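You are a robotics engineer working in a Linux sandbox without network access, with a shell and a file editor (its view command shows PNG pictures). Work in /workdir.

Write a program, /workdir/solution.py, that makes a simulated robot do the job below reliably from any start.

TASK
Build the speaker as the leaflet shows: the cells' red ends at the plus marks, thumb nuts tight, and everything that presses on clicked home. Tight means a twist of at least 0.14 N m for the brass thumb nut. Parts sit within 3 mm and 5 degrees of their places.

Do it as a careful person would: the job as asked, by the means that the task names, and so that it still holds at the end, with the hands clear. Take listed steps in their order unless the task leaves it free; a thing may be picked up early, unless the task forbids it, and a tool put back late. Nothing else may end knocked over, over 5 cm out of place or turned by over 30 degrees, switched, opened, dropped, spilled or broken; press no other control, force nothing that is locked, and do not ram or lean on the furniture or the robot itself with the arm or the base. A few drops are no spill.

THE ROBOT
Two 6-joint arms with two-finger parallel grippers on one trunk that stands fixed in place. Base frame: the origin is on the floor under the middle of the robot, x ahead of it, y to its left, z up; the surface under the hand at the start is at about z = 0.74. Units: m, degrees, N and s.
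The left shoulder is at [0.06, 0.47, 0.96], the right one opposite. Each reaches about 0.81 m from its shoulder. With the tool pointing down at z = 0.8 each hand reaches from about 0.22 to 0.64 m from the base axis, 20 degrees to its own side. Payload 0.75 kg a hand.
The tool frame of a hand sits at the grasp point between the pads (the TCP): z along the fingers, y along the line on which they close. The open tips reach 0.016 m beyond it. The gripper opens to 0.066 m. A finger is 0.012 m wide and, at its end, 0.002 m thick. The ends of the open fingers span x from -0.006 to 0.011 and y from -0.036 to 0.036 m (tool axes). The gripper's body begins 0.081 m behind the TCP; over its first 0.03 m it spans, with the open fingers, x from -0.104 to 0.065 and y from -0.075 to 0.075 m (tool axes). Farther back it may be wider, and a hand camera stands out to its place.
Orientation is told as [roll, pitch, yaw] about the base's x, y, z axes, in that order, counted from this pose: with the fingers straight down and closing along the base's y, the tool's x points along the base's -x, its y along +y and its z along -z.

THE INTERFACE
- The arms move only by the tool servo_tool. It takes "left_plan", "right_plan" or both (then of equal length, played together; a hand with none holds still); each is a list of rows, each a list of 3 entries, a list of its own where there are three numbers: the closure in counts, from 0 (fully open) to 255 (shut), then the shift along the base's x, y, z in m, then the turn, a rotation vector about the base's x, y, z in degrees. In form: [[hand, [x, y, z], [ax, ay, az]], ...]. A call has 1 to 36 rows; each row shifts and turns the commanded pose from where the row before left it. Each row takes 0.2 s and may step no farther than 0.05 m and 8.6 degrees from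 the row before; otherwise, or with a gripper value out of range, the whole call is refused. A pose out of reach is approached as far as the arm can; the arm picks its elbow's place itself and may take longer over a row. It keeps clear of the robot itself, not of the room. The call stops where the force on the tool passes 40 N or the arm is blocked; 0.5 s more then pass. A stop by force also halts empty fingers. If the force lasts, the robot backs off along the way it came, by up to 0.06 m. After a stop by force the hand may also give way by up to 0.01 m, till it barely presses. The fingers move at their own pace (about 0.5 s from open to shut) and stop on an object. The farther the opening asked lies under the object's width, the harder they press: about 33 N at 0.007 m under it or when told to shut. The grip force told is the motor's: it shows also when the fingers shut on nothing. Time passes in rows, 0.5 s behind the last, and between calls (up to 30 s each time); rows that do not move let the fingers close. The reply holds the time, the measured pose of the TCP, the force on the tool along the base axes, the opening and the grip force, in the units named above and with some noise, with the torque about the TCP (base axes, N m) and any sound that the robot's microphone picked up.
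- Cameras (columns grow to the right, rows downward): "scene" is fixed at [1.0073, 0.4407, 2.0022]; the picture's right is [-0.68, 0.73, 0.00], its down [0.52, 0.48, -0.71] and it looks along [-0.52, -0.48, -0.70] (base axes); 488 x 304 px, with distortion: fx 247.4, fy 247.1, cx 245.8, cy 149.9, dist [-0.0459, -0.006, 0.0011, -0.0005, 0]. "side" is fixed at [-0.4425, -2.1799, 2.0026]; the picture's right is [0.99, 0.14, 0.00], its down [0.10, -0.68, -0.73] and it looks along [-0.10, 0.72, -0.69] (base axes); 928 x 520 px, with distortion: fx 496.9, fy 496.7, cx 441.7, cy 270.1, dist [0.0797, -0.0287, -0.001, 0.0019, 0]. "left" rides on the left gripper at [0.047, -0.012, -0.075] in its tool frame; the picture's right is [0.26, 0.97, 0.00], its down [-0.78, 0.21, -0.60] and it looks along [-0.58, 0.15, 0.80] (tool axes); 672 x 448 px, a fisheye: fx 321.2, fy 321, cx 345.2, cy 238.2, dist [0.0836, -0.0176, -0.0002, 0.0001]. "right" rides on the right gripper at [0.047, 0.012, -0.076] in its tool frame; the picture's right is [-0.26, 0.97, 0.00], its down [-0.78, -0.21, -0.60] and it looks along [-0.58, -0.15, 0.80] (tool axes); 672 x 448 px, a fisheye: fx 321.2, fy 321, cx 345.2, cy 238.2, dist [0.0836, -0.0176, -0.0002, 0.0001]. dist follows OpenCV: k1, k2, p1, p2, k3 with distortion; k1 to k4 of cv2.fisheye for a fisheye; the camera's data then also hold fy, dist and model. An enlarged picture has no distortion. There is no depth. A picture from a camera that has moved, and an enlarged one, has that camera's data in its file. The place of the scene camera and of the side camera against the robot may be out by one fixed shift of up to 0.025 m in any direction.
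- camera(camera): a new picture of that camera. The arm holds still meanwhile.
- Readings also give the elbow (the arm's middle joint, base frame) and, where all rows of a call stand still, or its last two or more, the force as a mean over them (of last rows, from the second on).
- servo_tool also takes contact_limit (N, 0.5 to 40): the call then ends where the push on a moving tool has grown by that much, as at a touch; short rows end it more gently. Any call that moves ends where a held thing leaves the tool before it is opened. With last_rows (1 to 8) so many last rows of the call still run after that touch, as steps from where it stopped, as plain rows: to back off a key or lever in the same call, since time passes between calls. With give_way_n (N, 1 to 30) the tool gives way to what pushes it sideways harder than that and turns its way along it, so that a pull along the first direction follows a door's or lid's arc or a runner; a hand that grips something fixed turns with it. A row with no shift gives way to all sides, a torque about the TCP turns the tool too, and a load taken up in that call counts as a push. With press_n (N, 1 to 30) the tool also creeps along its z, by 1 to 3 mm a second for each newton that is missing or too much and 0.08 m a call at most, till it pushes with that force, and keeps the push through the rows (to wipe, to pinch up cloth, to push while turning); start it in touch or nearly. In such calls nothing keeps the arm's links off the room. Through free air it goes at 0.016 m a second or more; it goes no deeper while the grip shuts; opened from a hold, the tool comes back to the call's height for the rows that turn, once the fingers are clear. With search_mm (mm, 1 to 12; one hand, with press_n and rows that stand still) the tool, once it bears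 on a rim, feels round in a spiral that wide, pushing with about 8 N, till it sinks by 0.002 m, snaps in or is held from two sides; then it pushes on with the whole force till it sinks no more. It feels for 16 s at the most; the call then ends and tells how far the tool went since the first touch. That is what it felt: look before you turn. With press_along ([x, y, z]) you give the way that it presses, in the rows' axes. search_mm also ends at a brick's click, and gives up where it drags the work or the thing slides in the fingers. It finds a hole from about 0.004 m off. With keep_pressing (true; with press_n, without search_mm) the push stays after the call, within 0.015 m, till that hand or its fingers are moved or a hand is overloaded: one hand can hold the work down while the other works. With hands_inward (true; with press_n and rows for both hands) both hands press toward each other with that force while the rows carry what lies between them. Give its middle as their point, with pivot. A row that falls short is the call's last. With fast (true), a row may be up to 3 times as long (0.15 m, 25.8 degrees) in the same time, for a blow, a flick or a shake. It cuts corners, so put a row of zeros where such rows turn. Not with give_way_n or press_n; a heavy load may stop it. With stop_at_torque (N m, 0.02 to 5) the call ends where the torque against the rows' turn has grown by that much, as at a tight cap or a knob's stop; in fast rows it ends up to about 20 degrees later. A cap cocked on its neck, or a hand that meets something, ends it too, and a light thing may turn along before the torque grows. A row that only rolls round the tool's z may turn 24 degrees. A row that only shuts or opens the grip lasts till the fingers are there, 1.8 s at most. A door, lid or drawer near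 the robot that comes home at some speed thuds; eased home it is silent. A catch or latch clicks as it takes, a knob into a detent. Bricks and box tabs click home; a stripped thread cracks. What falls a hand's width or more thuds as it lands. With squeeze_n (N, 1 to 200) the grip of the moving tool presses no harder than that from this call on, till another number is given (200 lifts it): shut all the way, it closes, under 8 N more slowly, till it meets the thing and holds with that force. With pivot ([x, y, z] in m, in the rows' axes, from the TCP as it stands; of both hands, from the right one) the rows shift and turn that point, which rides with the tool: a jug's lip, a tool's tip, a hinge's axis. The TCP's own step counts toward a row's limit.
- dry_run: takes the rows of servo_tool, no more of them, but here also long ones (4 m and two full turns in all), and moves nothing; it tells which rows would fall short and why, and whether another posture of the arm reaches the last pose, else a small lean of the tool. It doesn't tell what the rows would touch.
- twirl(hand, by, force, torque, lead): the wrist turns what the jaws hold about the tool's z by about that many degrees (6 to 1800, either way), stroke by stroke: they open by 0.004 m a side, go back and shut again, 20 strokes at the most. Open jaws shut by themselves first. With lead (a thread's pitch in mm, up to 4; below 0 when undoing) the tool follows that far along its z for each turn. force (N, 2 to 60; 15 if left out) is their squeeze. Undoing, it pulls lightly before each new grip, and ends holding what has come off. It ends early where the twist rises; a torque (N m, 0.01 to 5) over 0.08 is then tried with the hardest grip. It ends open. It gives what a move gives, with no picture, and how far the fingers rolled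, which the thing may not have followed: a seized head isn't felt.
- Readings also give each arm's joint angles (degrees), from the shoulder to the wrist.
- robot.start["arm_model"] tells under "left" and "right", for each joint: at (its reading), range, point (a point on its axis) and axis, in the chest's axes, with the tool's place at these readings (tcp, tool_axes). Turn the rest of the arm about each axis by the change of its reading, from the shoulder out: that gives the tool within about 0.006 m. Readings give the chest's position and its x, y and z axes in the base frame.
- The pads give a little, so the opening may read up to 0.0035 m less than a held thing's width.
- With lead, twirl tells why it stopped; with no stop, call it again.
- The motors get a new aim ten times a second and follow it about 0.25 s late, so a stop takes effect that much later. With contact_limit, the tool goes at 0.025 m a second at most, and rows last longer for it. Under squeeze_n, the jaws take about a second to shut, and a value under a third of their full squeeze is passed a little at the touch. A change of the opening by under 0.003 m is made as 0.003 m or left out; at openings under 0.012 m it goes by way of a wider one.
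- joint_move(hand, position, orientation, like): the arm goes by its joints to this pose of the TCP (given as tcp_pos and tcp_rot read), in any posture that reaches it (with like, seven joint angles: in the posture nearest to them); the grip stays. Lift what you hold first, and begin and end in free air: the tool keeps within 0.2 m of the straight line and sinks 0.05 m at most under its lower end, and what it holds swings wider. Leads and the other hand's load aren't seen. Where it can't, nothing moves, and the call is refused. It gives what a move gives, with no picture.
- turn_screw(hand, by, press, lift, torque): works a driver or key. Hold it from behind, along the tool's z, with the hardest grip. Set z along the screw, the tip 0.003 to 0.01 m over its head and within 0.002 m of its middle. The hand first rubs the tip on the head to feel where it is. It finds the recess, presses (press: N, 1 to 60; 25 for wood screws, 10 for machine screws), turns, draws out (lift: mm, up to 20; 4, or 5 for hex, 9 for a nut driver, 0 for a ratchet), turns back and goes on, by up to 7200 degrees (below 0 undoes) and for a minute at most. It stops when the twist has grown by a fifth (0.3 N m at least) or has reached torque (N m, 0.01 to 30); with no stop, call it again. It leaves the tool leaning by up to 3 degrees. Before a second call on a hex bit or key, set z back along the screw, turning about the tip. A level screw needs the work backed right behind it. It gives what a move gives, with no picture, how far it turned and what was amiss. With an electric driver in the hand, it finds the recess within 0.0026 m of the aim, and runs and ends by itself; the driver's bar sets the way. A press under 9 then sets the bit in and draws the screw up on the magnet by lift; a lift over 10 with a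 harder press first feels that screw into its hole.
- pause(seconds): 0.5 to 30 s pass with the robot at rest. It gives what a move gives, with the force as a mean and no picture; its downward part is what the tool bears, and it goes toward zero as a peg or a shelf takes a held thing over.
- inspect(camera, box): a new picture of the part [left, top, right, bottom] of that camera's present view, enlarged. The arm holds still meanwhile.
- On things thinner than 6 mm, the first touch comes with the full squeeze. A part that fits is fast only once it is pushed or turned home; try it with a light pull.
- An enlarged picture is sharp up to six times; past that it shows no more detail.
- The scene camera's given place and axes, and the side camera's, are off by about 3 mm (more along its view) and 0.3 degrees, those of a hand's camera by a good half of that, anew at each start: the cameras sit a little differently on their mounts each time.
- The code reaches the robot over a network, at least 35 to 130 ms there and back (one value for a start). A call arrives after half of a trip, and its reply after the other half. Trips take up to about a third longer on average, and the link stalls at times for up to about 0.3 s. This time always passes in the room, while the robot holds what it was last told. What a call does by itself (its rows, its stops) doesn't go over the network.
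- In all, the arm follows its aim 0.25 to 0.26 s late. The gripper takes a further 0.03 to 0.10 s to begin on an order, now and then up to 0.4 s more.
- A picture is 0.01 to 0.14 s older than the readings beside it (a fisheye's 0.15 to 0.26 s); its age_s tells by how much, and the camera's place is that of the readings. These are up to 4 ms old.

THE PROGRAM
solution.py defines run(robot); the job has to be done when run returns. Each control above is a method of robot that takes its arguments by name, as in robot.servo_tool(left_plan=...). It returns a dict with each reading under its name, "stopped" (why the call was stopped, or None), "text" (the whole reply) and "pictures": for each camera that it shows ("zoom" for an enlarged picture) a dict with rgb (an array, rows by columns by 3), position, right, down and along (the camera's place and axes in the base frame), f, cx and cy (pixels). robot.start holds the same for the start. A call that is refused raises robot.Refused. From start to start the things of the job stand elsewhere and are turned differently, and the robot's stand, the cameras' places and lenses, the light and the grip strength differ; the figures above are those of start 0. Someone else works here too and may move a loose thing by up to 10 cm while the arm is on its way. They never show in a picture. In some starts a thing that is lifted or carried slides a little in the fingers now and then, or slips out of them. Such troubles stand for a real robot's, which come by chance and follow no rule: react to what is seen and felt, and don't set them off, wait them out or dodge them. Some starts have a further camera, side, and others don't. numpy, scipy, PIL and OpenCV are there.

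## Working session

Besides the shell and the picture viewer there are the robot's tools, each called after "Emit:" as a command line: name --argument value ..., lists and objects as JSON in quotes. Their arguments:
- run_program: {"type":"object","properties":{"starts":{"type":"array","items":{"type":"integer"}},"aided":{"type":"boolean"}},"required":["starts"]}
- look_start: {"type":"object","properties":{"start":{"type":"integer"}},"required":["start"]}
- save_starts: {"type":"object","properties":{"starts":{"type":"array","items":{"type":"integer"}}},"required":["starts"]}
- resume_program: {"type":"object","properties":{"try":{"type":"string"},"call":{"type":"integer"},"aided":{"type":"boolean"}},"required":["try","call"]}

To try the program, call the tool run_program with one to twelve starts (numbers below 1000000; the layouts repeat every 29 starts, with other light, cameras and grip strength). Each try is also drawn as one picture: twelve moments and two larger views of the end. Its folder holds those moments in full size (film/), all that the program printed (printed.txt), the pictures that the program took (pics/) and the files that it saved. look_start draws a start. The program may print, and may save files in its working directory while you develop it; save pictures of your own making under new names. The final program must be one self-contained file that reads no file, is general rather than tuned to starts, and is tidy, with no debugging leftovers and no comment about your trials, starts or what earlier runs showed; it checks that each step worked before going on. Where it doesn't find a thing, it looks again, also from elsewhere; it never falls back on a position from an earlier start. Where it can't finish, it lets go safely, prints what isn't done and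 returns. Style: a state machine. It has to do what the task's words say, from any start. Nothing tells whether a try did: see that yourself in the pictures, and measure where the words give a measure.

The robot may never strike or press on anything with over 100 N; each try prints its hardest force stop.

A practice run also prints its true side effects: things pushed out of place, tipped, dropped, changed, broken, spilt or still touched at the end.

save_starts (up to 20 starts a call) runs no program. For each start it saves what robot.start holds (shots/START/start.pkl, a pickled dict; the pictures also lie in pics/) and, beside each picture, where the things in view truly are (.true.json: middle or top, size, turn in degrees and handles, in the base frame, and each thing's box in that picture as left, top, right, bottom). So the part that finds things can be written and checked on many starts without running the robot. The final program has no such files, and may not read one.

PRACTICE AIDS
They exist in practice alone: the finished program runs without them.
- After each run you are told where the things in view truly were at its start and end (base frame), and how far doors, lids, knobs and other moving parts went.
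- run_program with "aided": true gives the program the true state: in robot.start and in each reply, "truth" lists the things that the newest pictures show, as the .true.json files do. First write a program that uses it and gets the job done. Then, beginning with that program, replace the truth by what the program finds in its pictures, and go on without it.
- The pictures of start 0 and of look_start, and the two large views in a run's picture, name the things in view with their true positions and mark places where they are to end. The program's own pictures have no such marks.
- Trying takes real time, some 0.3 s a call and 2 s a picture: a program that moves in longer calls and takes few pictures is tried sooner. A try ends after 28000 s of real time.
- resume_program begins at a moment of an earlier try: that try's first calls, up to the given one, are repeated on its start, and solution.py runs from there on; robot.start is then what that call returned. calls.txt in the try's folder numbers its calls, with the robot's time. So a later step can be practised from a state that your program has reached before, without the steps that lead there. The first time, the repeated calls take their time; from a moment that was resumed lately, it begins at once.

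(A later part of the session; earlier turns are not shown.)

```bash
cd /workdir; cat > summ.py <<'E'
import json,glob,pickle,numpy as np
for s in range(29):
    try: S=pickle.load(open(f'shots/{s}/start.pkl','rb'))
    except: continue
    th={}
    for f in glob.glob(f'shots/{s}/pics/*.true.json'):
        for t in json.load(open(f))['things']:
            th[(t['name'],tuple(t.get('centre',t.get('top',()))))]=t
    print('start',s,len(S['pictures']),'scene',S['pictures']['scene']['position'],S['pictures']['scene']['rgb'].shape,S['pictures']['scene']['f'], 'L',S['left_tcp_pos'],'R',S['right_tcp_pos'],S['chest position'], S['arm_model']['left']['point'][1], S['pictures']['left']['f'])
    for k in sorted(th): 
        t=th[k]; print('   ',s,t['name'],*[v for kk,v in t.items() if kk not in('name','box')])
E
python3 summ.py > summ.txt; grep start summ.txt; grep shell summ.txt; grep panel summ.txt; grep amplifier summ.txt; cut -d'[' -f1 summ.txt | grep -v start | awk '{$1="";print}' | sort | uniq -c
```

```text
start 0 4 scene [1.0073 0.4407 2.0022] (304, 488, 3) 247.4 L [0.4009, 0.5861, 0.9309] R [0.323, -0.3618, 1.0336] [0.0001, 0.0, 0.96] [0.06, 0.47, 0.0] 321.2
start 1 4 scene [ 0.7295 -1.4841  2.2434] (304, 488, 3) 256.9 L [0.3478, 0.0557, 1.0099] R [0.3797, -0.3162, 1.0024] [0.0, 0.0, 0.96] [0.06, 0.47, 0.0] 321.2
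start 2 4 scene [0.8335 0.5535 1.8375] (304, 488, 3) 234.9 L [0.4996, 0.469, 0.9839] R [0.3075, -0.406, 0.991] [-0.0001, 0.0001, 0.9601] [0.06, 0.47, 0.0] 321.2
start 3 4 scene [ 0.5944 -1.9637  1.8294] (304, 488, 3) 248.7 L [0.3355, 0.1079, 0.9982] R [0.3941, -0.2245, 0.9939] [0.0001, -0.0, 0.9601] [0.06, 0.47, 0.0] 321.2
start 4 4 scene [ 0.8708 -1.4212  2.1491] (304, 488, 3) 258.9 L [0.3368, 0.1044, 1.0092] R [0.3115, -0.1664, 1.061] [0.0002, -0.0002, 0.96] [0.06, 0.47, 0.0] 321.2
start 5 4 scene [-1.3547  0.4436  1.9007] (304, 488, 3) 261.7 L [0.2856, -0.0267, 0.9586] R [0.373, -0.4277, 1.0202] [0.0, -0.0001, 0.9601] [0.06, 0.47, 0.0] 321.2
start 6 4 scene [0.5327 0.4891 2.2124] (304, 488, 3) 224.2 L [0.3483, 0.0519, 1.0076] R [0.3185, -0.2704, 1.0702] [-0.0002, 0.0001, 0.9601] [0.06, 0.47, 0.0] 321.2
start 7 4 scene [ 0.8575 -1.3138  2.1714] (304, 488, 3) 266.6 L [0.3512, 0.0264, 1.0054] R [0.4257, -0.41, 1.0205] [-0.0, -0.0002, 0.96] [0.06, 0.47, 0.0] 321.2
start 8 4 scene [0.9876 0.2444 2.047 ] (304, 488, 3) 229.3 L [0.3432, 0.0812, 1.0105] R [0.362, -0.2714, 1.0213] [-0.0001, 0.0001, 0.96] [0.06, 0.47, 0.0] 321.2
start 9 4 scene [0.052  0.6072 2.2682] (304, 488, 3) 248.2 L [0.2833, 0.0508, 1.0453] R [0.42, -0.3942, 0.9983] [0.0002, 0.0002, 0.96] [0.06, 0.47, 0.0] 321.2
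start 10 4 scene [0.9359 0.404  2.0151] (304, 488, 3) 225.6 L [0.3801, 0.1716, 0.9878] R [0.3137, -0.1619, 1.0586] [-0.0002, 0.0001, 0.96] [0.06, 0.47, 0.0] 321.2
start 11 4 scene [0.8994 0.0876 2.2117] (304, 488, 3) 233.0 L [0.2875, 0.0128, 1.0386] R [0.3804, -0.4193, 0.999] [-0.0001, -0.0002, 0.96] [0.06, 0.47, 0.0] 321.2
start 12 4 scene [0.9087 0.1975 2.1086] (304, 488, 3) 228.7 L [0.3469, 0.0588, 0.9598] R [0.4371, -0.3305, 1.0063] [0.0, 0.0, 0.96] [0.06, 0.47, 0.0] 321.2
start 13 4 scene [-0.1188 -0.0217  1.4802] (304, 488, 3) 267.4 L [0.3509, 0.0176, 0.9592] R [0.3734, -0.447, 0.999] [-0.0001, -0.0, 0.96] [0.06, 0.47, 0.0] 321.2
start 14 4 scene [ 0.7665 -1.5538  2.1005] (304, 488, 3) 260.7 L [0.288, -0.0099, 1.0373] R [0.348, -0.4018, 1.0591] [0.0001, -0.0001, 0.96] [0.06, 0.47, 0.0] 321.2
start 15 4 scene [0.7603 0.495  1.9019] (304, 488, 3) 223.0 L [0.3451, 0.0696, 0.9857] R [0.3725, -0.3014, 0.9984] [0.0, -0.0002, 0.9599] [0.06, 0.47, 0.0] 321.2
start 16 4 scene [ 0.8891 -1.5271  1.9937] (304, 488, 3) 257.2 L [0.3515, -0.0071, 0.9584] R [0.3462, -0.3834, 1.0347] [-0.0001, 0.0, 0.96] [0.06, 0.47, 0.0] 321.2
start 17 4 scene [ 0.6446 -2.5461  1.5634] (304, 488, 3) 294.1 L [0.2875, 0.02, 1.048] R [0.3267, -0.3378, 1.01] [-0.0, 0.0001, 0.9601] [0.06, 0.47, 0.0] 321.2
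start 18 4 scene [-0.1324  0.7155  2.3124] (304, 488, 3) 265.2 L [0.3312, 0.1198, 1.0187] R [0.343, -0.2382, 1.0469] [0.0, -0.0002, 0.96] [0.06, 0.47, 0.0] 321.2
start 19 4 scene [0.711  0.4584 2.0813] (304, 488, 3) 216.8 L [0.3427, 0.0806, 1.0411] R [0.3294, -0.2572, 1.0717] [0.0001, -0.0, 0.9601] [0.06, 0.47, 0.0] 321.2
start 20 4 scene [-0.5459 -2.1909  1.9621] (304, 488, 3) 268.6 L [0.3503, 0.0304, 0.959] R [0.4216, -0.3762, 1.0112] [0.0, -0.0001, 0.9601] [0.06, 0.47, 0.0] 321.2
start 21 4 scene [ 0.8767 -1.141   2.2925] (304, 488, 3) 262.3 L [0.346, 0.0675, 1.0046] R [0.376, -0.3043, 1.0592] [0.0002, -0.0, 0.96] [0.06, 0.47, 0.0] 321.2
start 22 4 scene [ 0.8612 -2.5012  2.3069] (304, 488, 3) 356.2 L [0.2829, 0.0569, 1.0673] R [0.3588, -0.214, 1.0579] [0.0, -0.0, 0.96] [0.06, 0.47, 0.0] 321.2
start 23 4 scene [0.8435 0.2741 2.0391] (304, 488, 3) 222.0 L [0.3516, 0.0076, 0.9586] R [0.3088, -0.2814, 1.0903] [0.0, 0.0001, 0.9599] [0.06, 0.47, 0.0] 321.2
start 24 4 scene [0.7735 0.5421 1.9939] (304, 488, 3) 217.0 L [0.2863, 0.0321, 1.0489] R [0.361, -0.2082, 1.007] [0.0, 0.0001, 0.96] [0.06, 0.47, 0.0] 321.2
start 25 4 scene [-0.0137 -2.4213  2.1886] (304, 488, 3) 304.2 L [0.288, 0.0115, 1.0483] R [0.3488, -0.3549, 1.0275] [0.0001, -0.0001, 0.9599] [0.06, 0.47, 0.0] 321.2
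start 26 4 scene [-0.1072 -0.0222  1.4967] (304, 488, 3) 221.3 L [0.3449, 0.0734, 1.0088] R [0.3473, -0.2322, 1.0518] [0.0002, 0.0001, 0.9598] [0.06, 0.47, 0.0] 321.2
start 27 4 scene [-0.2665 -2.4347  2.2191] (304, 488, 3) 322.9 L [0.3515, 0.0232, 1.0044] R [0.3383, -0.3186, 1.0047] [0.0001, -0.0001, 0.9599] [0.06, 0.47, 0.0] 321.2
start 28 4 scene [-0.172  -2.4638  2.1213] (304, 488, 3) 313.2 L [0.4038, 0.0997, 0.9594] R [0.3976, -0.3275, 0.9972] [0.0001, 0.0001, 0.9599] [0.06, 0.47, 0.0] 321.2
    0 speaker shell [0.507, -0.133, 0.77] [0.26, 0.11, 0.06] 150.0 0 [0.74, 0.8]
    1 speaker shell [0.516, -0.007, 0.77] [0.26, 0.11, 0.06] -175.0 0 [0.74, 0.8]
    2 speaker shell [0.371, -0.114, 0.77] [0.26, 0.11, 0.06] 89.0 0 [0.74, 0.8]
    3 speaker shell [0.445, 0.05, 0.77] [0.26, 0.11, 0.06] 173.0 0 [0.74, 0.8]
    4 speaker shell [0.525, 0.049, 0.77] [0.26, 0.11, 0.06] 161.0 0 [0.74, 0.8]
    5 speaker shell [0.453, -0.132, 0.77] [0.26, 0.11, 0.06] 11.0 0 [0.74, 0.8]
    6 speaker shell [0.606, -0.089, 0.77] [0.26, 0.11, 0.06] -45.0 0 [0.74, 0.8]
    7 speaker shell [0.394, -0.047, 0.77] [0.26, 0.11, 0.06] -17.0 0 [0.74, 0.8]
    8 speaker shell [0.474, 0.01, 0.77] [0.26, 0.11, 0.06] 2.0 0 [0.74, 0.8]
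    9 speaker shell [0.499, -0.039, 0.77] [0.26, 0.11, 0.06] 31.0 0 [0.74, 0.8]
    10 speaker shell [0.56, 0.094, 0.77] [0.26, 0.11, 0.06] 149.0 0 [0.74, 0.8]
    11 speaker shell [0.519, -0.107, 0.77] [0.26, 0.11, 0.06] -33.0 0 [0.74, 0.8]
    12 speaker shell [0.527, 0.031, 0.77] [0.26, 0.11, 0.06] 16.0 0 [0.74, 0.8]
    13 speaker shell [0.54, -0.096, 0.77] [0.26, 0.11, 0.06] 120.0 0 [0.74, 0.8]
    14 speaker shell [0.431, -0.062, 0.77] [0.26, 0.11, 0.06] 157.0 0 [0.74, 0.8]
    15 speaker shell [0.459, -0.013, 0.77] [0.26, 0.11, 0.06] 166.0 0 [0.74, 0.8]
    16 speaker shell [0.467, -0.058, 0.77] [0.26, 0.11, 0.06] 158.0 0 [0.74, 0.8]
    17 speaker shell [0.422, -0.053, 0.77] [0.26, 0.11, 0.06] -109.0 0 [0.74, 0.8]
    18 speaker shell [0.576, 0.031, 0.77] [0.26, 0.11, 0.06] -57.0 0 [0.74, 0.8]
    19 speaker shell [0.473, -0.011, 0.77] [0.26, 0.11, 0.06] -86.0 0 [0.74, 0.8]
    20 speaker shell [0.425, -0.079, 0.77] [0.26, 0.11, 0.06] -54.0 0 [0.74, 0.8]
    21 speaker shell [0.427, -0.034, 0.77] [0.26, 0.11, 0.06] -147.0 0 [0.74, 0.8]
    22 speaker shell [0.522, 0.02, 0.77] [0.26, 0.11, 0.06] -11.0 0 [0.74, 0.8]
    23 speaker shell [0.39, -0.044, 0.77] [0.26, 0.11, 0.06] 106.0 0 [0.74, 0.8]
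    24 speaker shell [0.571, 0.01, 0.77] [0.26, 0.11, 0.06] -142.0 0 [0.74, 0.8]
    25 speaker shell [0.41, -0.098, 0.77] [0.26, 0.11, 0.06] -29.0 0 [0.74, 0.8]
    26 speaker shell [0.509, 0.033, 0.77] [0.26, 0.11, 0.06] -18.0 0 [0.74, 0.8]
    27 speaker shell [0.54, -0.056, 0.77] [0.26, 0.11, 0.06] 88.0 0 [0.74, 0.8]
    28 speaker shell [0.45, 0.025, 0.77] [0.26, 0.11, 0.06] -143.0 0 [0.74, 0.8]
    0 speaker front panel [0.623, 0.181, 0.76] [0.26, 0.11, 0.004] -98.0 0 [0.758, 0.762]
    1 speaker front panel [0.603, 0.314, 0.76] [0.26, 0.11, 0.004] -95.0 0 [0.758, 0.762]
    2 speaker front panel [0.45, 0.229, 0.76] [0.26, 0.11, 0.004] -89.0 0 [0.758, 0.762]
    3 speaker front panel [0.56, 0.309, 0.76] [0.26, 0.11, 0.004] -92.0 0 [0.758, 0.762]
    4 speaker front panel [0.622, 0.39, 0.76] [0.26, 0.11, 0.004] -87.0 0 [0.758, 0.762]
    5 speaker front panel [0.568, 0.158, 0.76] [0.26, 0.11, 0.004] -92.0 0 [0.758, 0.762]
    6 speaker front panel [0.655, 0.221, 0.76] [0.26, 0.11, 0.004] -90.0 0 [0.758, 0.762]
    7 speaker front panel [0.513, 0.249, 0.76] [0.26, 0.11, 0.004] -95.0 0 [0.758, 0.762]
    8 speaker front panel [0.607, 0.341, 0.76] [0.26, 0.11, 0.004] -81.0 0 [0.758, 0.762]
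    9 speaker front panel [0.565, 0.251, 0.76] [0.26, 0.11, 0.004] -102.0 0 [0.758, 0.762]
    10 speaker front panel [0.603, 0.38, 0.76] [0.26, 0.11, 0.004] -89.0 0 [0.758, 0.762]
    11 speaker front panel [0.57, 0.201, 0.76] [0.26, 0.11, 0.004] -89.0 0 [0.758, 0.762]
    12 speaker front panel [0.571, 0.319, 0.76] [0.26, 0.11, 0.004] -87.0 0 [0.758, 0.762]
    13 speaker front panel [0.599, 0.206, 0.76] [0.26, 0.11, 0.004] -98.0 0 [0.758, 0.762]
    14 speaker front panel [0.513, 0.281, 0.76] [0.26, 0.11, 0.004] -89.0 0 [0.758, 0.762]
    15 speaker front panel [0.512, 0.295, 0.76] [0.26, 0.11, 0.004] -95.0 0 [0.758, 0.762]
    16 speaker front panel [0.524, 0.26, 0.76] [0.26, 0.11, 0.004] -85.0 0 [0.758, 0.762]
    17 speaker front panel [0.568, 0.271, 0.76] [0.26, 0.11, 0.004] -83.0 0 [0.758, 0.762]
    18 speaker front panel [0.615, 0.368, 0.76] [0.26, 0.11, 0.004] -82.0 0 [0.758, 0.762]
    19 speaker front panel [0.499, 0.328, 0.76] [0.26, 0.11, 0.004] -84.0 0 [0.758, 0.762]
    20 speaker front panel [0.558, 0.224, 0.76] [0.26, 0.11, 0.004] -90.0 0 [0.758, 0.762]
    21 speaker front panel [0.55, 0.259, 0.76] [0.26, 0.11, 0.004] -87.0 0 [0.758, 0.762]
    22 speaker front panel [0.559, 0.328, 0.76] [0.26, 0.11, 0.004] -90.0 0 [0.758, 0.762]
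    23 speaker front panel [0.523, 0.291, 0.76] [0.26, 0.11, 0.004] -90.0 0 [0.758, 0.762]
    24 speaker front panel [0.608, 0.338, 0.76] [0.26, 0.11, 0.004] -78.0 0 [0.758, 0.762]
    25 speaker front panel [0.5, 0.187, 0.76] [0.26, 0.11, 0.004] -101.0 0 [0.758, 0.762]
    26 speaker front panel [0.613, 0.3, 0.76] [0.26, 0.11, 0.004] -93.0 0 [0.758, 0.762]
    27 speaker front panel [0.615, 0.258, 0.76] [0.26, 0.11, 0.004] -99.0 0 [0.758, 0.762]
    28 speaker front panel [0.567, 0.333, 0.76] [0.26, 0.11, 0.004] -81.0 0 [0.758, 0.762]
    0 amplifier board [0.421, 0.341, 0.765] [0.096, 0.06, 0.027] 20.0 0 [0.752, 0.779]
    1 amplifier board [0.43, 0.38, 0.77] [0.096, 0.06, 0.027] -130.0 0 [0.757, 0.784]
    2 amplifier board [0.31, 0.345, 0.768] [0.096, 0.06, 0.027] 3.0 5 [0.751, 0.785]
    3 amplifier board [0.43, 0.394, 0.766] [0.096, 0.06, 0.027] -81.0 18 [0.744, 0.788]
    4 amplifier board [0.396, 0.384, 0.767] [0.096, 0.06, 0.027] -175.0 7 [0.748, 0.786]
    5 amplifier board [0.362, 0.136, 0.77] [0.096, 0.06, 0.027] 125.0 7 [0.75, 0.789]
    6 amplifier board [0.453, 0.354, 0.765] [0.096, 0.06, 0.027] 2.0 0 [0.752, 0.779]
    7 amplifier board [0.331, 0.336, 0.77] [0.096, 0.06, 0.027] 22.0 0 [0.757, 0.784]
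    8 amplifier board [0.376, 0.381, 0.768] [0.096, 0.06, 0.027] -15.0 7 [0.748, 0.788]
    9 amplifier board [0.338, 0.259, 0.767] [0.096, 0.06, 0.027] 69.0 7 [0.75, 0.785]
    10 amplifier board [0.399, 0.464, 0.77] [0.096, 0.06, 0.027] 63.0 8 [0.752, 0.788]
    11 amplifier board [0.39, 0.354, 0.762] [0.096, 0.06, 0.027] -124.0 9 [0.74, 0.784]
    12 amplifier board [0.363, 0.386, 0.77] [0.096, 0.06, 0.027] -17.0 6 [0.75, 0.789]
    13 amplifier board [0.478, 0.287, 0.767] [0.096, 0.06, 0.027] 103.0 13 [0.744, 0.79]
    14 amplifier board [0.296, 0.293, 0.768] [0.096, 0.06, 0.027] -97.0 7 [0.751, 0.786]
    15 amplifier board [0.3, 0.355, 0.768] [0.096, 0.06, 0.027] 98.0 7 [0.75, 0.786]
    16 amplifier board [0.302, 0.269, 0.768] [0.096, 0.06, 0.027] 125.0 7 [0.748, 0.787]
    17 amplifier board [0.337, 0.294, 0.767] [0.096, 0.06, 0.027] -125.0 7 [0.747, 0.787]
    18 amplifier board [0.468, 0.393, 0.77] [0.096, 0.06, 0.027] 36.0 1 [0.756, 0.784]
    19 amplifier board [0.305, 0.396, 0.77] [0.096, 0.06, 0.027] -48.0 0 [0.757, 0.784]
    20 amplifier board [0.3, 0.221, 0.761] [0.096, 0.06, 0.027] 90.0 15 [0.74, 0.782]
    21 amplifier board [0.396, 0.402, 0.763] [0.096, 0.06, 0.027] 64.0 10 [0.74, 0.786]
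    22 amplifier board [0.315, 0.247, 0.765] [0.096, 0.06, 0.027] -73.0 16 [0.74, 0.789]
    23 amplifier board [0.303, 0.335, 0.768] [0.096, 0.06, 0.027] -52.0 7 [0.748, 0.788]
    24 amplifier board [0.448, 0.411, 0.769] [0.096, 0.06, 0.027] 21.0 5 [0.752, 0.786]
    25 amplifier board [0.34, 0.355, 0.765] [0.096, 0.06, 0.027] 73.0 8 [0.745, 0.785]
    26 amplifier board [0.465, 0.36, 0.77] [0.096, 0.06, 0.027] -134.0 1 [0.756, 0.784]
    27 amplifier board [0.393, 0.214, 0.769] [0.096, 0.06, 0.027] -130.0 7 [0.749, 0.788]
    28 amplifier board [0.347, 0.345, 0.768] [0.096, 0.06, 0.027] -132.0 7 [0.748, 0.788]
     29  amplifier board
    101  brass thumb nut
     12  green button cap
     57  lithium cell
      1  orange button cap
      1  pink towel
     58  round grille
     58  speaker driver
     29  speaker front panel
     29  speaker shell
     58  tweeter
     29  volume knob
      2  white button cap
```

```bash
cd /workdir; mkdir -p dev; cat > dev/base0.py <<'E'
import numpy as np, cv2, pickle, time
from scipy.spatial.transform import Rotation as Rot
R0 = np.diag([-1.0, 1.0, -1.0])
def rpy2R(rpy): return Rot.from_euler('xyz', rpy, degrees=True).as_matrix() @ R0
def R2rpy(R): return Rot.from_matrix(R @ R0.T).as_euler('xyz', degrees=True)
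class B:
    def __init__(s, robot):
        s.r = robot; s.last = robot.start
        s.grip = {'left': 0, 'right': 0}
        s.cmd = {h: s.pose(h) for h in ('left', 'right')}
    def pose(s, h):
        return np.array(s.last[h + '_tcp_pos']), rpy2R(s.last[h + '_tcp_rot'])
    def go(s, h, p, R=None, grip=None, step=0.04, **kw):
        p0, Ra = s.pose(h)
        if R is None: R = Ra
        if grip is not None: s.grip[h] = grip
        d = np.array(p) - p0; rv = Rot.from_matrix(R @ Ra.T).as_rotvec(degrees=True)
        n = int(max(1, np.ceil(np.linalg.norm(d) / step), np.ceil(np.linalg.norm(rv) / 8)))
        rows = [[s.grip[h], (d / n).tolist(), (rv / n).tolist()]] * n
        while rows:
            s.last = s.r.servo_tool(**{h + '_plan': rows[:36]}, **kw); rows = rows[36:]
        print('go', h, np.round(p, 4), np.round(R2rpy(R), 1), '->', s.last[h + '_tcp_pos'], s.last[h + '_tcp_rot'], s.last[h + '_force'], s.last['stopped'], list(s.last['pictures']))
        return s.last
E
cat dev/base0.py > solution.py; cat >> solution.py <<'E'
def run(robot):
    b = B(robot)
    print(robot.start.get('truth'))
    r = b.go('right', [0.45, -0.15, 1.0], rpy2R([0, -20, 30]))
    print(r['text'])
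    r = robot.camera(camera='right'); print(r['text'], list(r))
    for box in ([170,150,500,448],[230,200,400,320]):
        r = robot.inspect(camera='right', box=box); print(r['text'], {k:v for k,v in r['pictures']['zoom'].items() if k!='rgb'}, r['pictures']['zoom']['rgb'].shape)
    r = robot.inspect(camera='side', box=[760,95,890,215])
    print({k:v for k,v in r['pictures']['zoom'].items() if k!='rgb'}, r['pictures']['zoom']['rgb'].shape)
    r = robot.inspect(camera='scene', box=[140,140,340,300])
    r = b.go('right', [0.58, -0.10, 0.98], rpy2R([0, -30, 20]))
    r = robot.camera(camera='right')
    r = b.go('right', [0.35, -0.35, 1.0], rpy2R([0, 0, 0]))
    r = b.go('left', [0.45, 0.2, 0.95], rpy2R([0, 20, 0]))
    r = robot.camera(camera='left')
    r = robot.inspect(camera='left', box=[200,50,500,350])
E
```

```text
(no output)
```

Emit:
run_program --starts '[0]' --aided true

```text
start 0: the program ran to its end; ended at 10 s after 12 calls; force stops 0; side effects: none; picture: runs/004_start0/film.png
truly, at the start (base frame, m): speaker shell middle [0.507, -0.133, 0.77], turned 150.0 degrees; amplifier board middle [0.421, 0.341, 0.765], turned 20.0 degrees; speaker front panel middle [0.623, 0.181, 0.76], turned -98.0 degrees; speaker driver middle [0.641, -0.358, 0.763], turned -92.0 degrees; speaker driver middle [0.637, -0.478, 0.763], turned -92.0 degrees; lithium cell middle [0.537, 0.124, 0.753], turned -98.0 degrees; lithium cell middle [0.489, 0.131, 0.753], turned -98.0 degrees; brass thumb nut middle [0.449, 0.293, 0.75], turned 82.0 degrees; brass thumb nut middle [0.441, 0.235, 0.75], turned 82.0 degrees; brass thumb nut middle [0.433, 0.178, 0.75], turned 82.0 degrees; brass thumb nut middle [0.425, 0.12, 0.75], turned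 82.0 degrees; round grille middle [0.556, -0.355, 0.752], turned 88.0 degrees; tweeter middle [0.468, -0.361, 0.755], turned 117.0 degrees; round grille middle [0.552, -0.475, 0.752], turned 88.0 degrees; tweeter middle [0.485, -0.483, 0.755], turned 88.0 degrees; volume knob middle [0.487, -0.413, 0.753], turned 88.0 degrees
truly, at the end (base frame, m): speaker shell middle [0.507, -0.133, 0.77], turned 150.0 degrees; amplifier board middle [0.421, 0.341, 0.765], turned 20.0 degrees; speaker front panel middle [0.623, 0.181, 0.76], turned -98.0 degrees; speaker driver middle [0.641, -0.358, 0.763], turned -92.0 degrees; speaker driver middle [0.637, -0.478, 0.763], turned -92.0 degrees; lithium cell middle [0.537, 0.124, 0.753], turned -98.0 degrees; lithium cell middle [0.489, 0.131, 0.753], turned -98.0 degrees; brass thumb nut middle [0.449, 0.293, 0.75], turned 82.0 degrees; brass thumb nut middle [0.441, 0.235, 0.75], turned 82.0 degrees; brass thumb nut middle [0.433, 0.178, 0.75], turned 82.0 degrees; brass thumb nut middle [0.425, 0.12, 0.75], turned 82.0 degrees; round grille middle [0.556, -0.355, 0.752], turned 88.0 degrees; tweeter middle [0.468, -0.361, 0.755], turned 117.0 degrees; round grille middle [0.552, -0.475, 0.752], turned 88.0 degrees; tweeter middle [0.485, -0.483, 0.755], turned 88.0 degrees; volume knob middle [0.487, -0.413, 0.753], turned 88.0 degrees
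lle', 'centre': [0.552, -0.475, 0.752], 'size': [0.06, 0.058, 0.016], 'yaw': 88.0, 'tilt': 0, 'foot_top_z': [0.744, 0.76]}, {'name': 'tweeter', 'centre': [0.485, -0.483, 0.755], 'size': [0.021, 0.021, 0.022], 'yaw': 88.0, 'tilt': 0, 'foot_top_z': [0.744, 0.765]}, {'name': 'volume knob', 'centre': [0.487, -0.413, 0.753], 'size': [0.023, 0.023, 0.018], 'yaw': 88.0, 'tilt': 0, 'foot_top_z': [0.744, 0.762]}]
go right [ 0.45 -0.15  1.  ] [  0. -20.  30.] -> [0.4471, -0.154, 0.9957] [0.3, -19.0, 29.7] [-7.3, -5.1, -0.9] None []
time: 2.0
left_tcp_pos: [0.4008, 0.5861, 0.9309]
left_tcp_rot: [-0.6, 1.5, 0.1]
left_force: [2.7, 1.7, 1.2]
left_torque: [-0.04, 0.11, -0.03]
left_opening: 0.066
left_grasp_force: 0.1
left_joint angles: [-18.8, 6.2, 0.0, 107.7, 0.0, 67.8, -18.8]
left_elbow: [0.1469, 0.5, 1.2519]
right_tcp_pos: [0.4471, -0.154, 0.9957]
right_tcp_rot: [0.3, -19.0, 29.7]
right_force: [-7.3, -5.1, -0.9]
right_torque: [-0.09, 0.23, -0.01]
right_opening: 0.066
right_grasp_force: 0.0
right_joint angles: [40.5, 15.9, 0.0, 83.3, -3.7, 62.2, 12.0]
right_elbow: [0.1659, -0.3788, 1.232]
right joints allow a turn about the tool's z of: [160.0, -180.0]
chest position: [0.0001, 0.0, 0.96]
chest axes: [[1.0, 0.0, 0.0], [0.0, 1.0, 0.0], [0.0, 0.0, 1.0]]
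taken ['stopped', 'text', 'taken', 'truth', 'pictures']
1.66 times; it has an f, cx and cy of its own {'position': array([ 0.382 , -0.1783,  1.0521]), 'right': array([-0.2688,  0.9592,  0.0876]), 'down': array([0.5703, 0.0851, 0.817 ]), 'along': array([ 0.7763,  0.2696, -0.5699]), 'f': 533.0, 'cx': 360.3, 'cy': 200.8, 'age_s': 0.198} (672, 672, 3)
3.79 times; it has an f, cx and cy of its own {'position': array([ 0.3821, -0.1783,  1.0521]), 'right': array([-0.2688,  0.9592,  0.0877]), 'down': array([0.5702, 0.0851, 0.8171]), 'along': array([ 0.7763,  0.2696, -0.5698]), 'f': 1217.9, 'cx': 459.1, 'cy': 247.7, 'age_s': 0.202} (672, 672, 3)
{'position': array([-0.4425, -2.1799,  2.0026]), 'right': array([0.9898, 0.1423, 0.    ]), 'down': array([ 0.0976, -0.679 , -0.7276]), 'along': array([-0.1035,  0.7202, -0.686 ]), 'f': 2208.4, 'cx': -1167.9, 'cy': 750.8, 'age_s': 0.067} (518, 928, 3)
go right [ 0.58 -0.1   0.98] [  0. -30.  20.] -> [0.5801, -0.0969, 0.9773] [-0.1, -30.2, 20.6] [-13.2, -11.0, -2.9] None []
go right [ 0.35 -0.35  1.  ] [0. 0. 0.] -> [0.3564, -0.3482, 1.0035] [-0.4, -0.8, 0.0] [9.4, 2.6, 0.6] None []
go left [0.45 0.2  0.95] [ 0. 20.  0.] -> [0.4481, 0.2047, 0.9485] [1.0, 19.7, 0.2] [-11.6, 7.2, -2.0] None []
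```

```bash
cd /workdir; ls -R runs/004_start0; cat runs/004_start0/calls.txt
```

```text
runs/004_start0:
calls.txt
film
film.png
pics
printed.txt
solution.py

runs/004_start0/film:
00_0s.png
01_0s.png
02_0s.png
03_7s.png
04_7s.png
05_7s.png
06_7s.png
07_7s.png
08_7s.png
09_10s.png
10_10s.png
11_10s.png

runs/004_start0/pics:
000_left.json
000_left.png
000_right.json
000_right.png
000_scene.json
000_scene.png
000_side.json
000_side.png
002_right.json
002_right.png
003_zoom.json
003_zoom.png
004_zoom.json
004_zoom.png
005_zoom.json
005_zoom.png
006_zoom.json
006_zoom.png
008_right.json
008_right.png
012_left.json
012_left.png
013_zoom.json
013_zoom.png
1 2.0 s servo_tool
2 2.2 s camera
3 2.3 s inspect
4 2.5 s inspect
5 2.6 s inspect
6 2.8 s inspect
7 4.3 s servo_tool
8 4.5 s camera
9 6.9 s servo_tool
10 9.5 s servo_tool
11 9.6 s camera
12 9.7 s inspect
```

View /workdir/runs/004_start0/film.png

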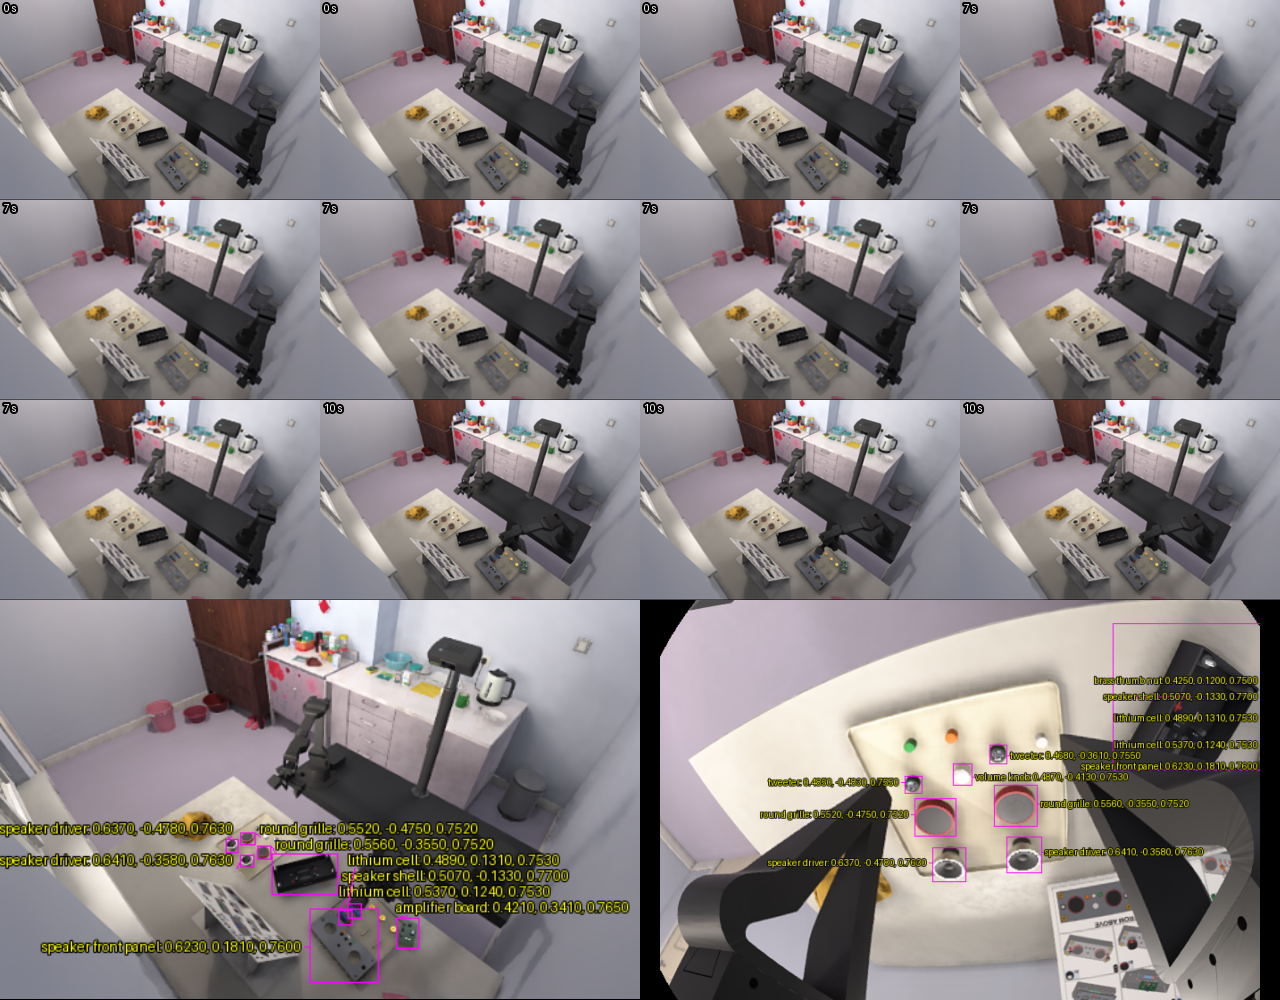

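View /workdir/runs/004_start0/pics/002_right.png

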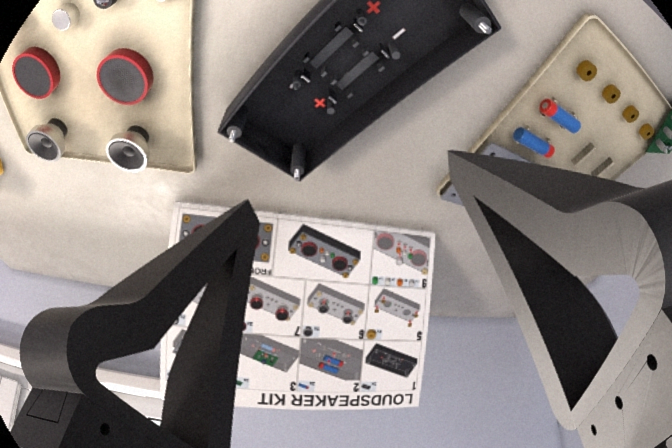

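View /workdir/runs/004_start0/pics/003_zoom.png

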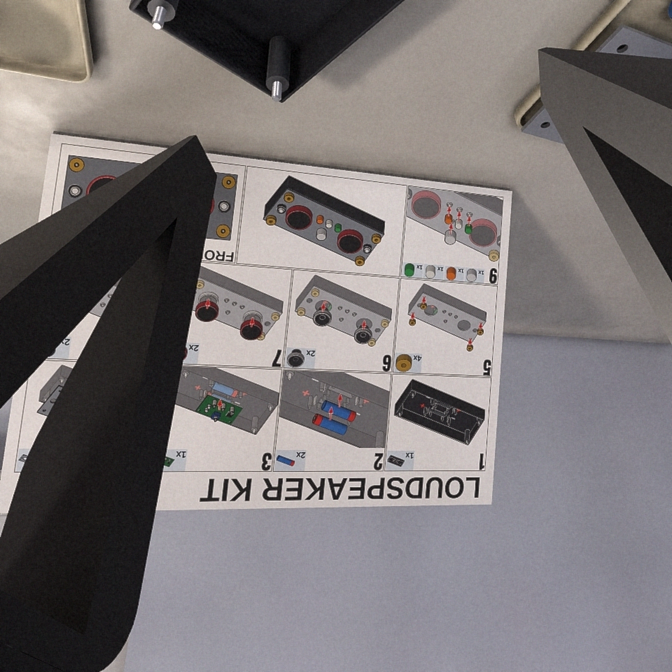

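View /workdir/runs/004_start0/pics/008_right.png

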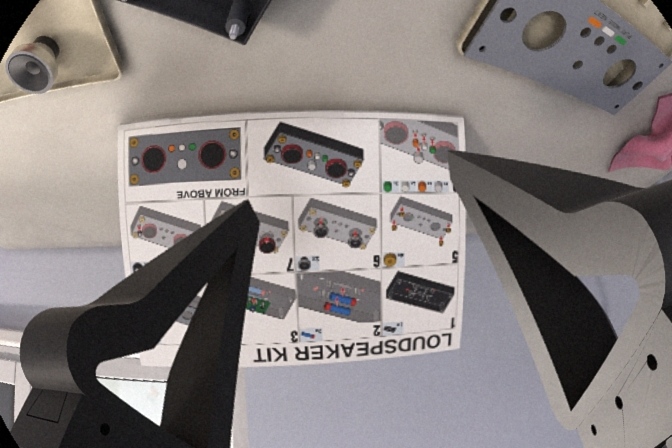

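View /workdir/runs/004_start0/pics/013_zoom.png

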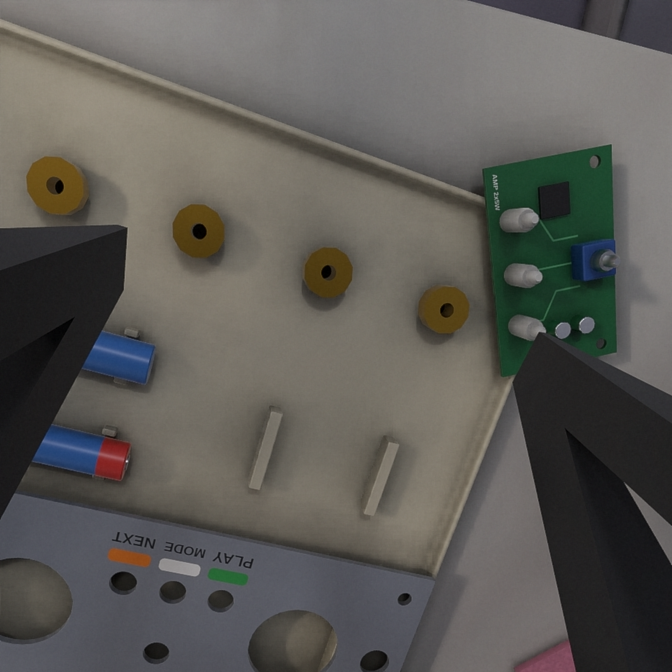

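```bash
cd /workdir; cat dev/base0.py > solution.py; cat >> solution.py <<'E'
def run(robot):
    b = B(robot)
    r = b.go('right', [0.50, -0.12, 1.02], rpy2R([0, -30, 10]))
    r = b.go('right', [0.62, -0.10, 1.05], rpy2R([0, -50, 10]))
    r = robot.camera(camera='right')
    for box in ([90,0,470,230],[100,0,300,200],[280,0,480,200]):
        robot.inspect(camera='right', box=box)
    r = b.go('right', [0.62, -0.07, 1.12], rpy2R([0, -62, 10]))
    r = robot.camera(camera='right')
    for box in ([90,0,470,230],[100,0,300,200],[280,0,480,200]):
        robot.inspect(camera='right', box=box)
E
```

```text
(no output)
```

Emit:
run_program --starts '[0]'

```text
start 0: the program ran to its end; ended at 6 s after 11 calls; force stops 0; side effects: none; picture: runs/005_start0/film.png
truly, at the start (base frame, m): speaker shell middle [0.507, -0.133, 0.77], turned 150.0 degrees; amplifier board middle [0.421, 0.341, 0.765], turned 20.0 degrees; speaker front panel middle [0.623, 0.181, 0.76], turned -98.0 degrees; speaker driver middle [0.641, -0.358, 0.763], turned -92.0 degrees; speaker driver middle [0.637, -0.478, 0.763], turned -92.0 degrees; lithium cell middle [0.537, 0.124, 0.753], turned -98.0 degrees; lithium cell middle [0.489, 0.131, 0.753], turned -98.0 degrees; brass thumb nut middle [0.449, 0.293, 0.75], turned 82.0 degrees; brass thumb nut middle [0.441, 0.235, 0.75], turned 82.0 degrees; brass thumb nut middle [0.433, 0.178, 0.75], turned 82.0 degrees; brass thumb nut middle [0.425, 0.12, 0.75], turned 82.0 degrees; round grille middle [0.556, -0.355, 0.752], turned 88.0 degrees; tweeter middle [0.468, -0.361, 0.755], turned 117.0 degrees; round grille middle [0.552, -0.475, 0.752], turned 88.0 degrees; tweeter middle [0.485, -0.483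, 0.755], turned 88.0 degrees; volume knob middle [0.487, -0.413, 0.753], turned 88.0 degrees
truly, at the end (base frame, m): speaker shell middle [0.507, -0.133, 0.77], turned 150.0 degrees; amplifier board middle [0.421, 0.341, 0.765], turned 20.0 degrees; speaker front panel middle [0.623, 0.181, 0.76], turned -98.0 degrees; speaker driver middle [0.641, -0.358, 0.763], turned -92.0 degrees; speaker driver middle [0.637, -0.478, 0.763], turned -92.0 degrees; lithium cell middle [0.537, 0.124, 0.753], turned -98.0 degrees; lithium cell middle [0.489, 0.131, 0.753], turned -98.0 degrees; brass thumb nut middle [0.449, 0.293, 0.75], turned 82.0 degrees; brass thumb nut middle [0.441, 0.235, 0.75], turned 82.0 degrees; brass thumb nut middle [0.433, 0.178, 0.75], turned 82.0 degrees; round grille middle [0.556, -0.355, 0.752], turned 88.0 degrees; tweeter middle [0.468, -0.361, 0.755], turned 117.0 degrees; round grille middle [0.552, -0.475, 0.752], turned 88.0 degrees; tweeter middle [0.485, -0.483, 0.755], turned 88.0 degrees; volume knob middle [0.487, -0.413, 0.753], turned 88.0 degrees; pink towel middle [0.71, 0.531, 0.757], its own corners [[0.734, 0.545, 0.743], [0.639, 0.617, 0.744], [0.653, 0.39, 0.743], [0.843, 0.463, 0.745]], 43% lying open
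go right [ 0.5  -0.12  1.02] [  0. -30.  10.] -> [0.4969, -0.1234, 1.0124] [-0.3, -29.2, 10.3] [-8.3, -6.6, -1.4] None []
go right [ 0.62 -0.1   1.05] [  0. -50.  10.] -> [0.6221, -0.0976, 1.0484] [0.1, -49.8, 10.0] [-13.2, -11.3, -3.3] None []
go right [ 0.62 -0.07  1.12] [  0. -62.  10.] -> [0.6221, -0.0672, 1.1189] [0.2, -62.0, 10.2] [-13.9, -13.1, -5.7] None []
```

```bash
cd /workdir; ls runs/005_start0/pics/*.png; cat > mont.py <<'E'
import sys,cv2,numpy as np
# mont.py out cols scale rot files...
out,cols,sc,rot=sys.argv[1],int(sys.argv[2]),float(sys.argv[3]),int(sys.argv[4])
ims=[]
for f in sys.argv[5:]:
    im=cv2.imread(f)
    if im is None: continue
    if rot: im=im[::-1,::-1].copy()
    im=cv2.resize(im,None,fx=sc,fy=sc,interpolation=cv2.INTER_AREA if sc<1 else cv2.INTER_CUBIC)
    cv2.putText(im,f.split('/')[-1][:-4],(3,14),0,0.45,(0,255,255),1)
    ims.append(im)
h=max(i.shape[0] for i in ims);w=max(i.shape[1] for i in ims)
rows=(len(ims)+cols-1)//cols
M=np.zeros((rows*h,cols*w,3),np.uint8)
for k,i in enumerate(ims): M[k//cols*h:k//cols*h+i.shape[0],k%cols*w:k%cols*w+i.shape[1]]=i
cv2.imwrite(out,M)
E
P=runs/005_start0/pics; python3 mont.py /tmp/a.png 2 1 1 $P/00[3-9]*.png
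```

```text
runs/005_start0/pics/000_left.png
runs/005_start0/pics/000_right.png
runs/005_start0/pics/000_scene.png
runs/005_start0/pics/000_side.png
runs/005_start0/pics/003_right.png
runs/005_start0/pics/004_zoom.png
runs/005_start0/pics/005_zoom.png
runs/005_start0/pics/006_zoom.png
runs/005_start0/pics/009_right.png
runs/005_start0/pics/010_zoom.png
runs/005_start0/pics/011_zoom.png
runs/005_start0/pics/012_zoom.png
```

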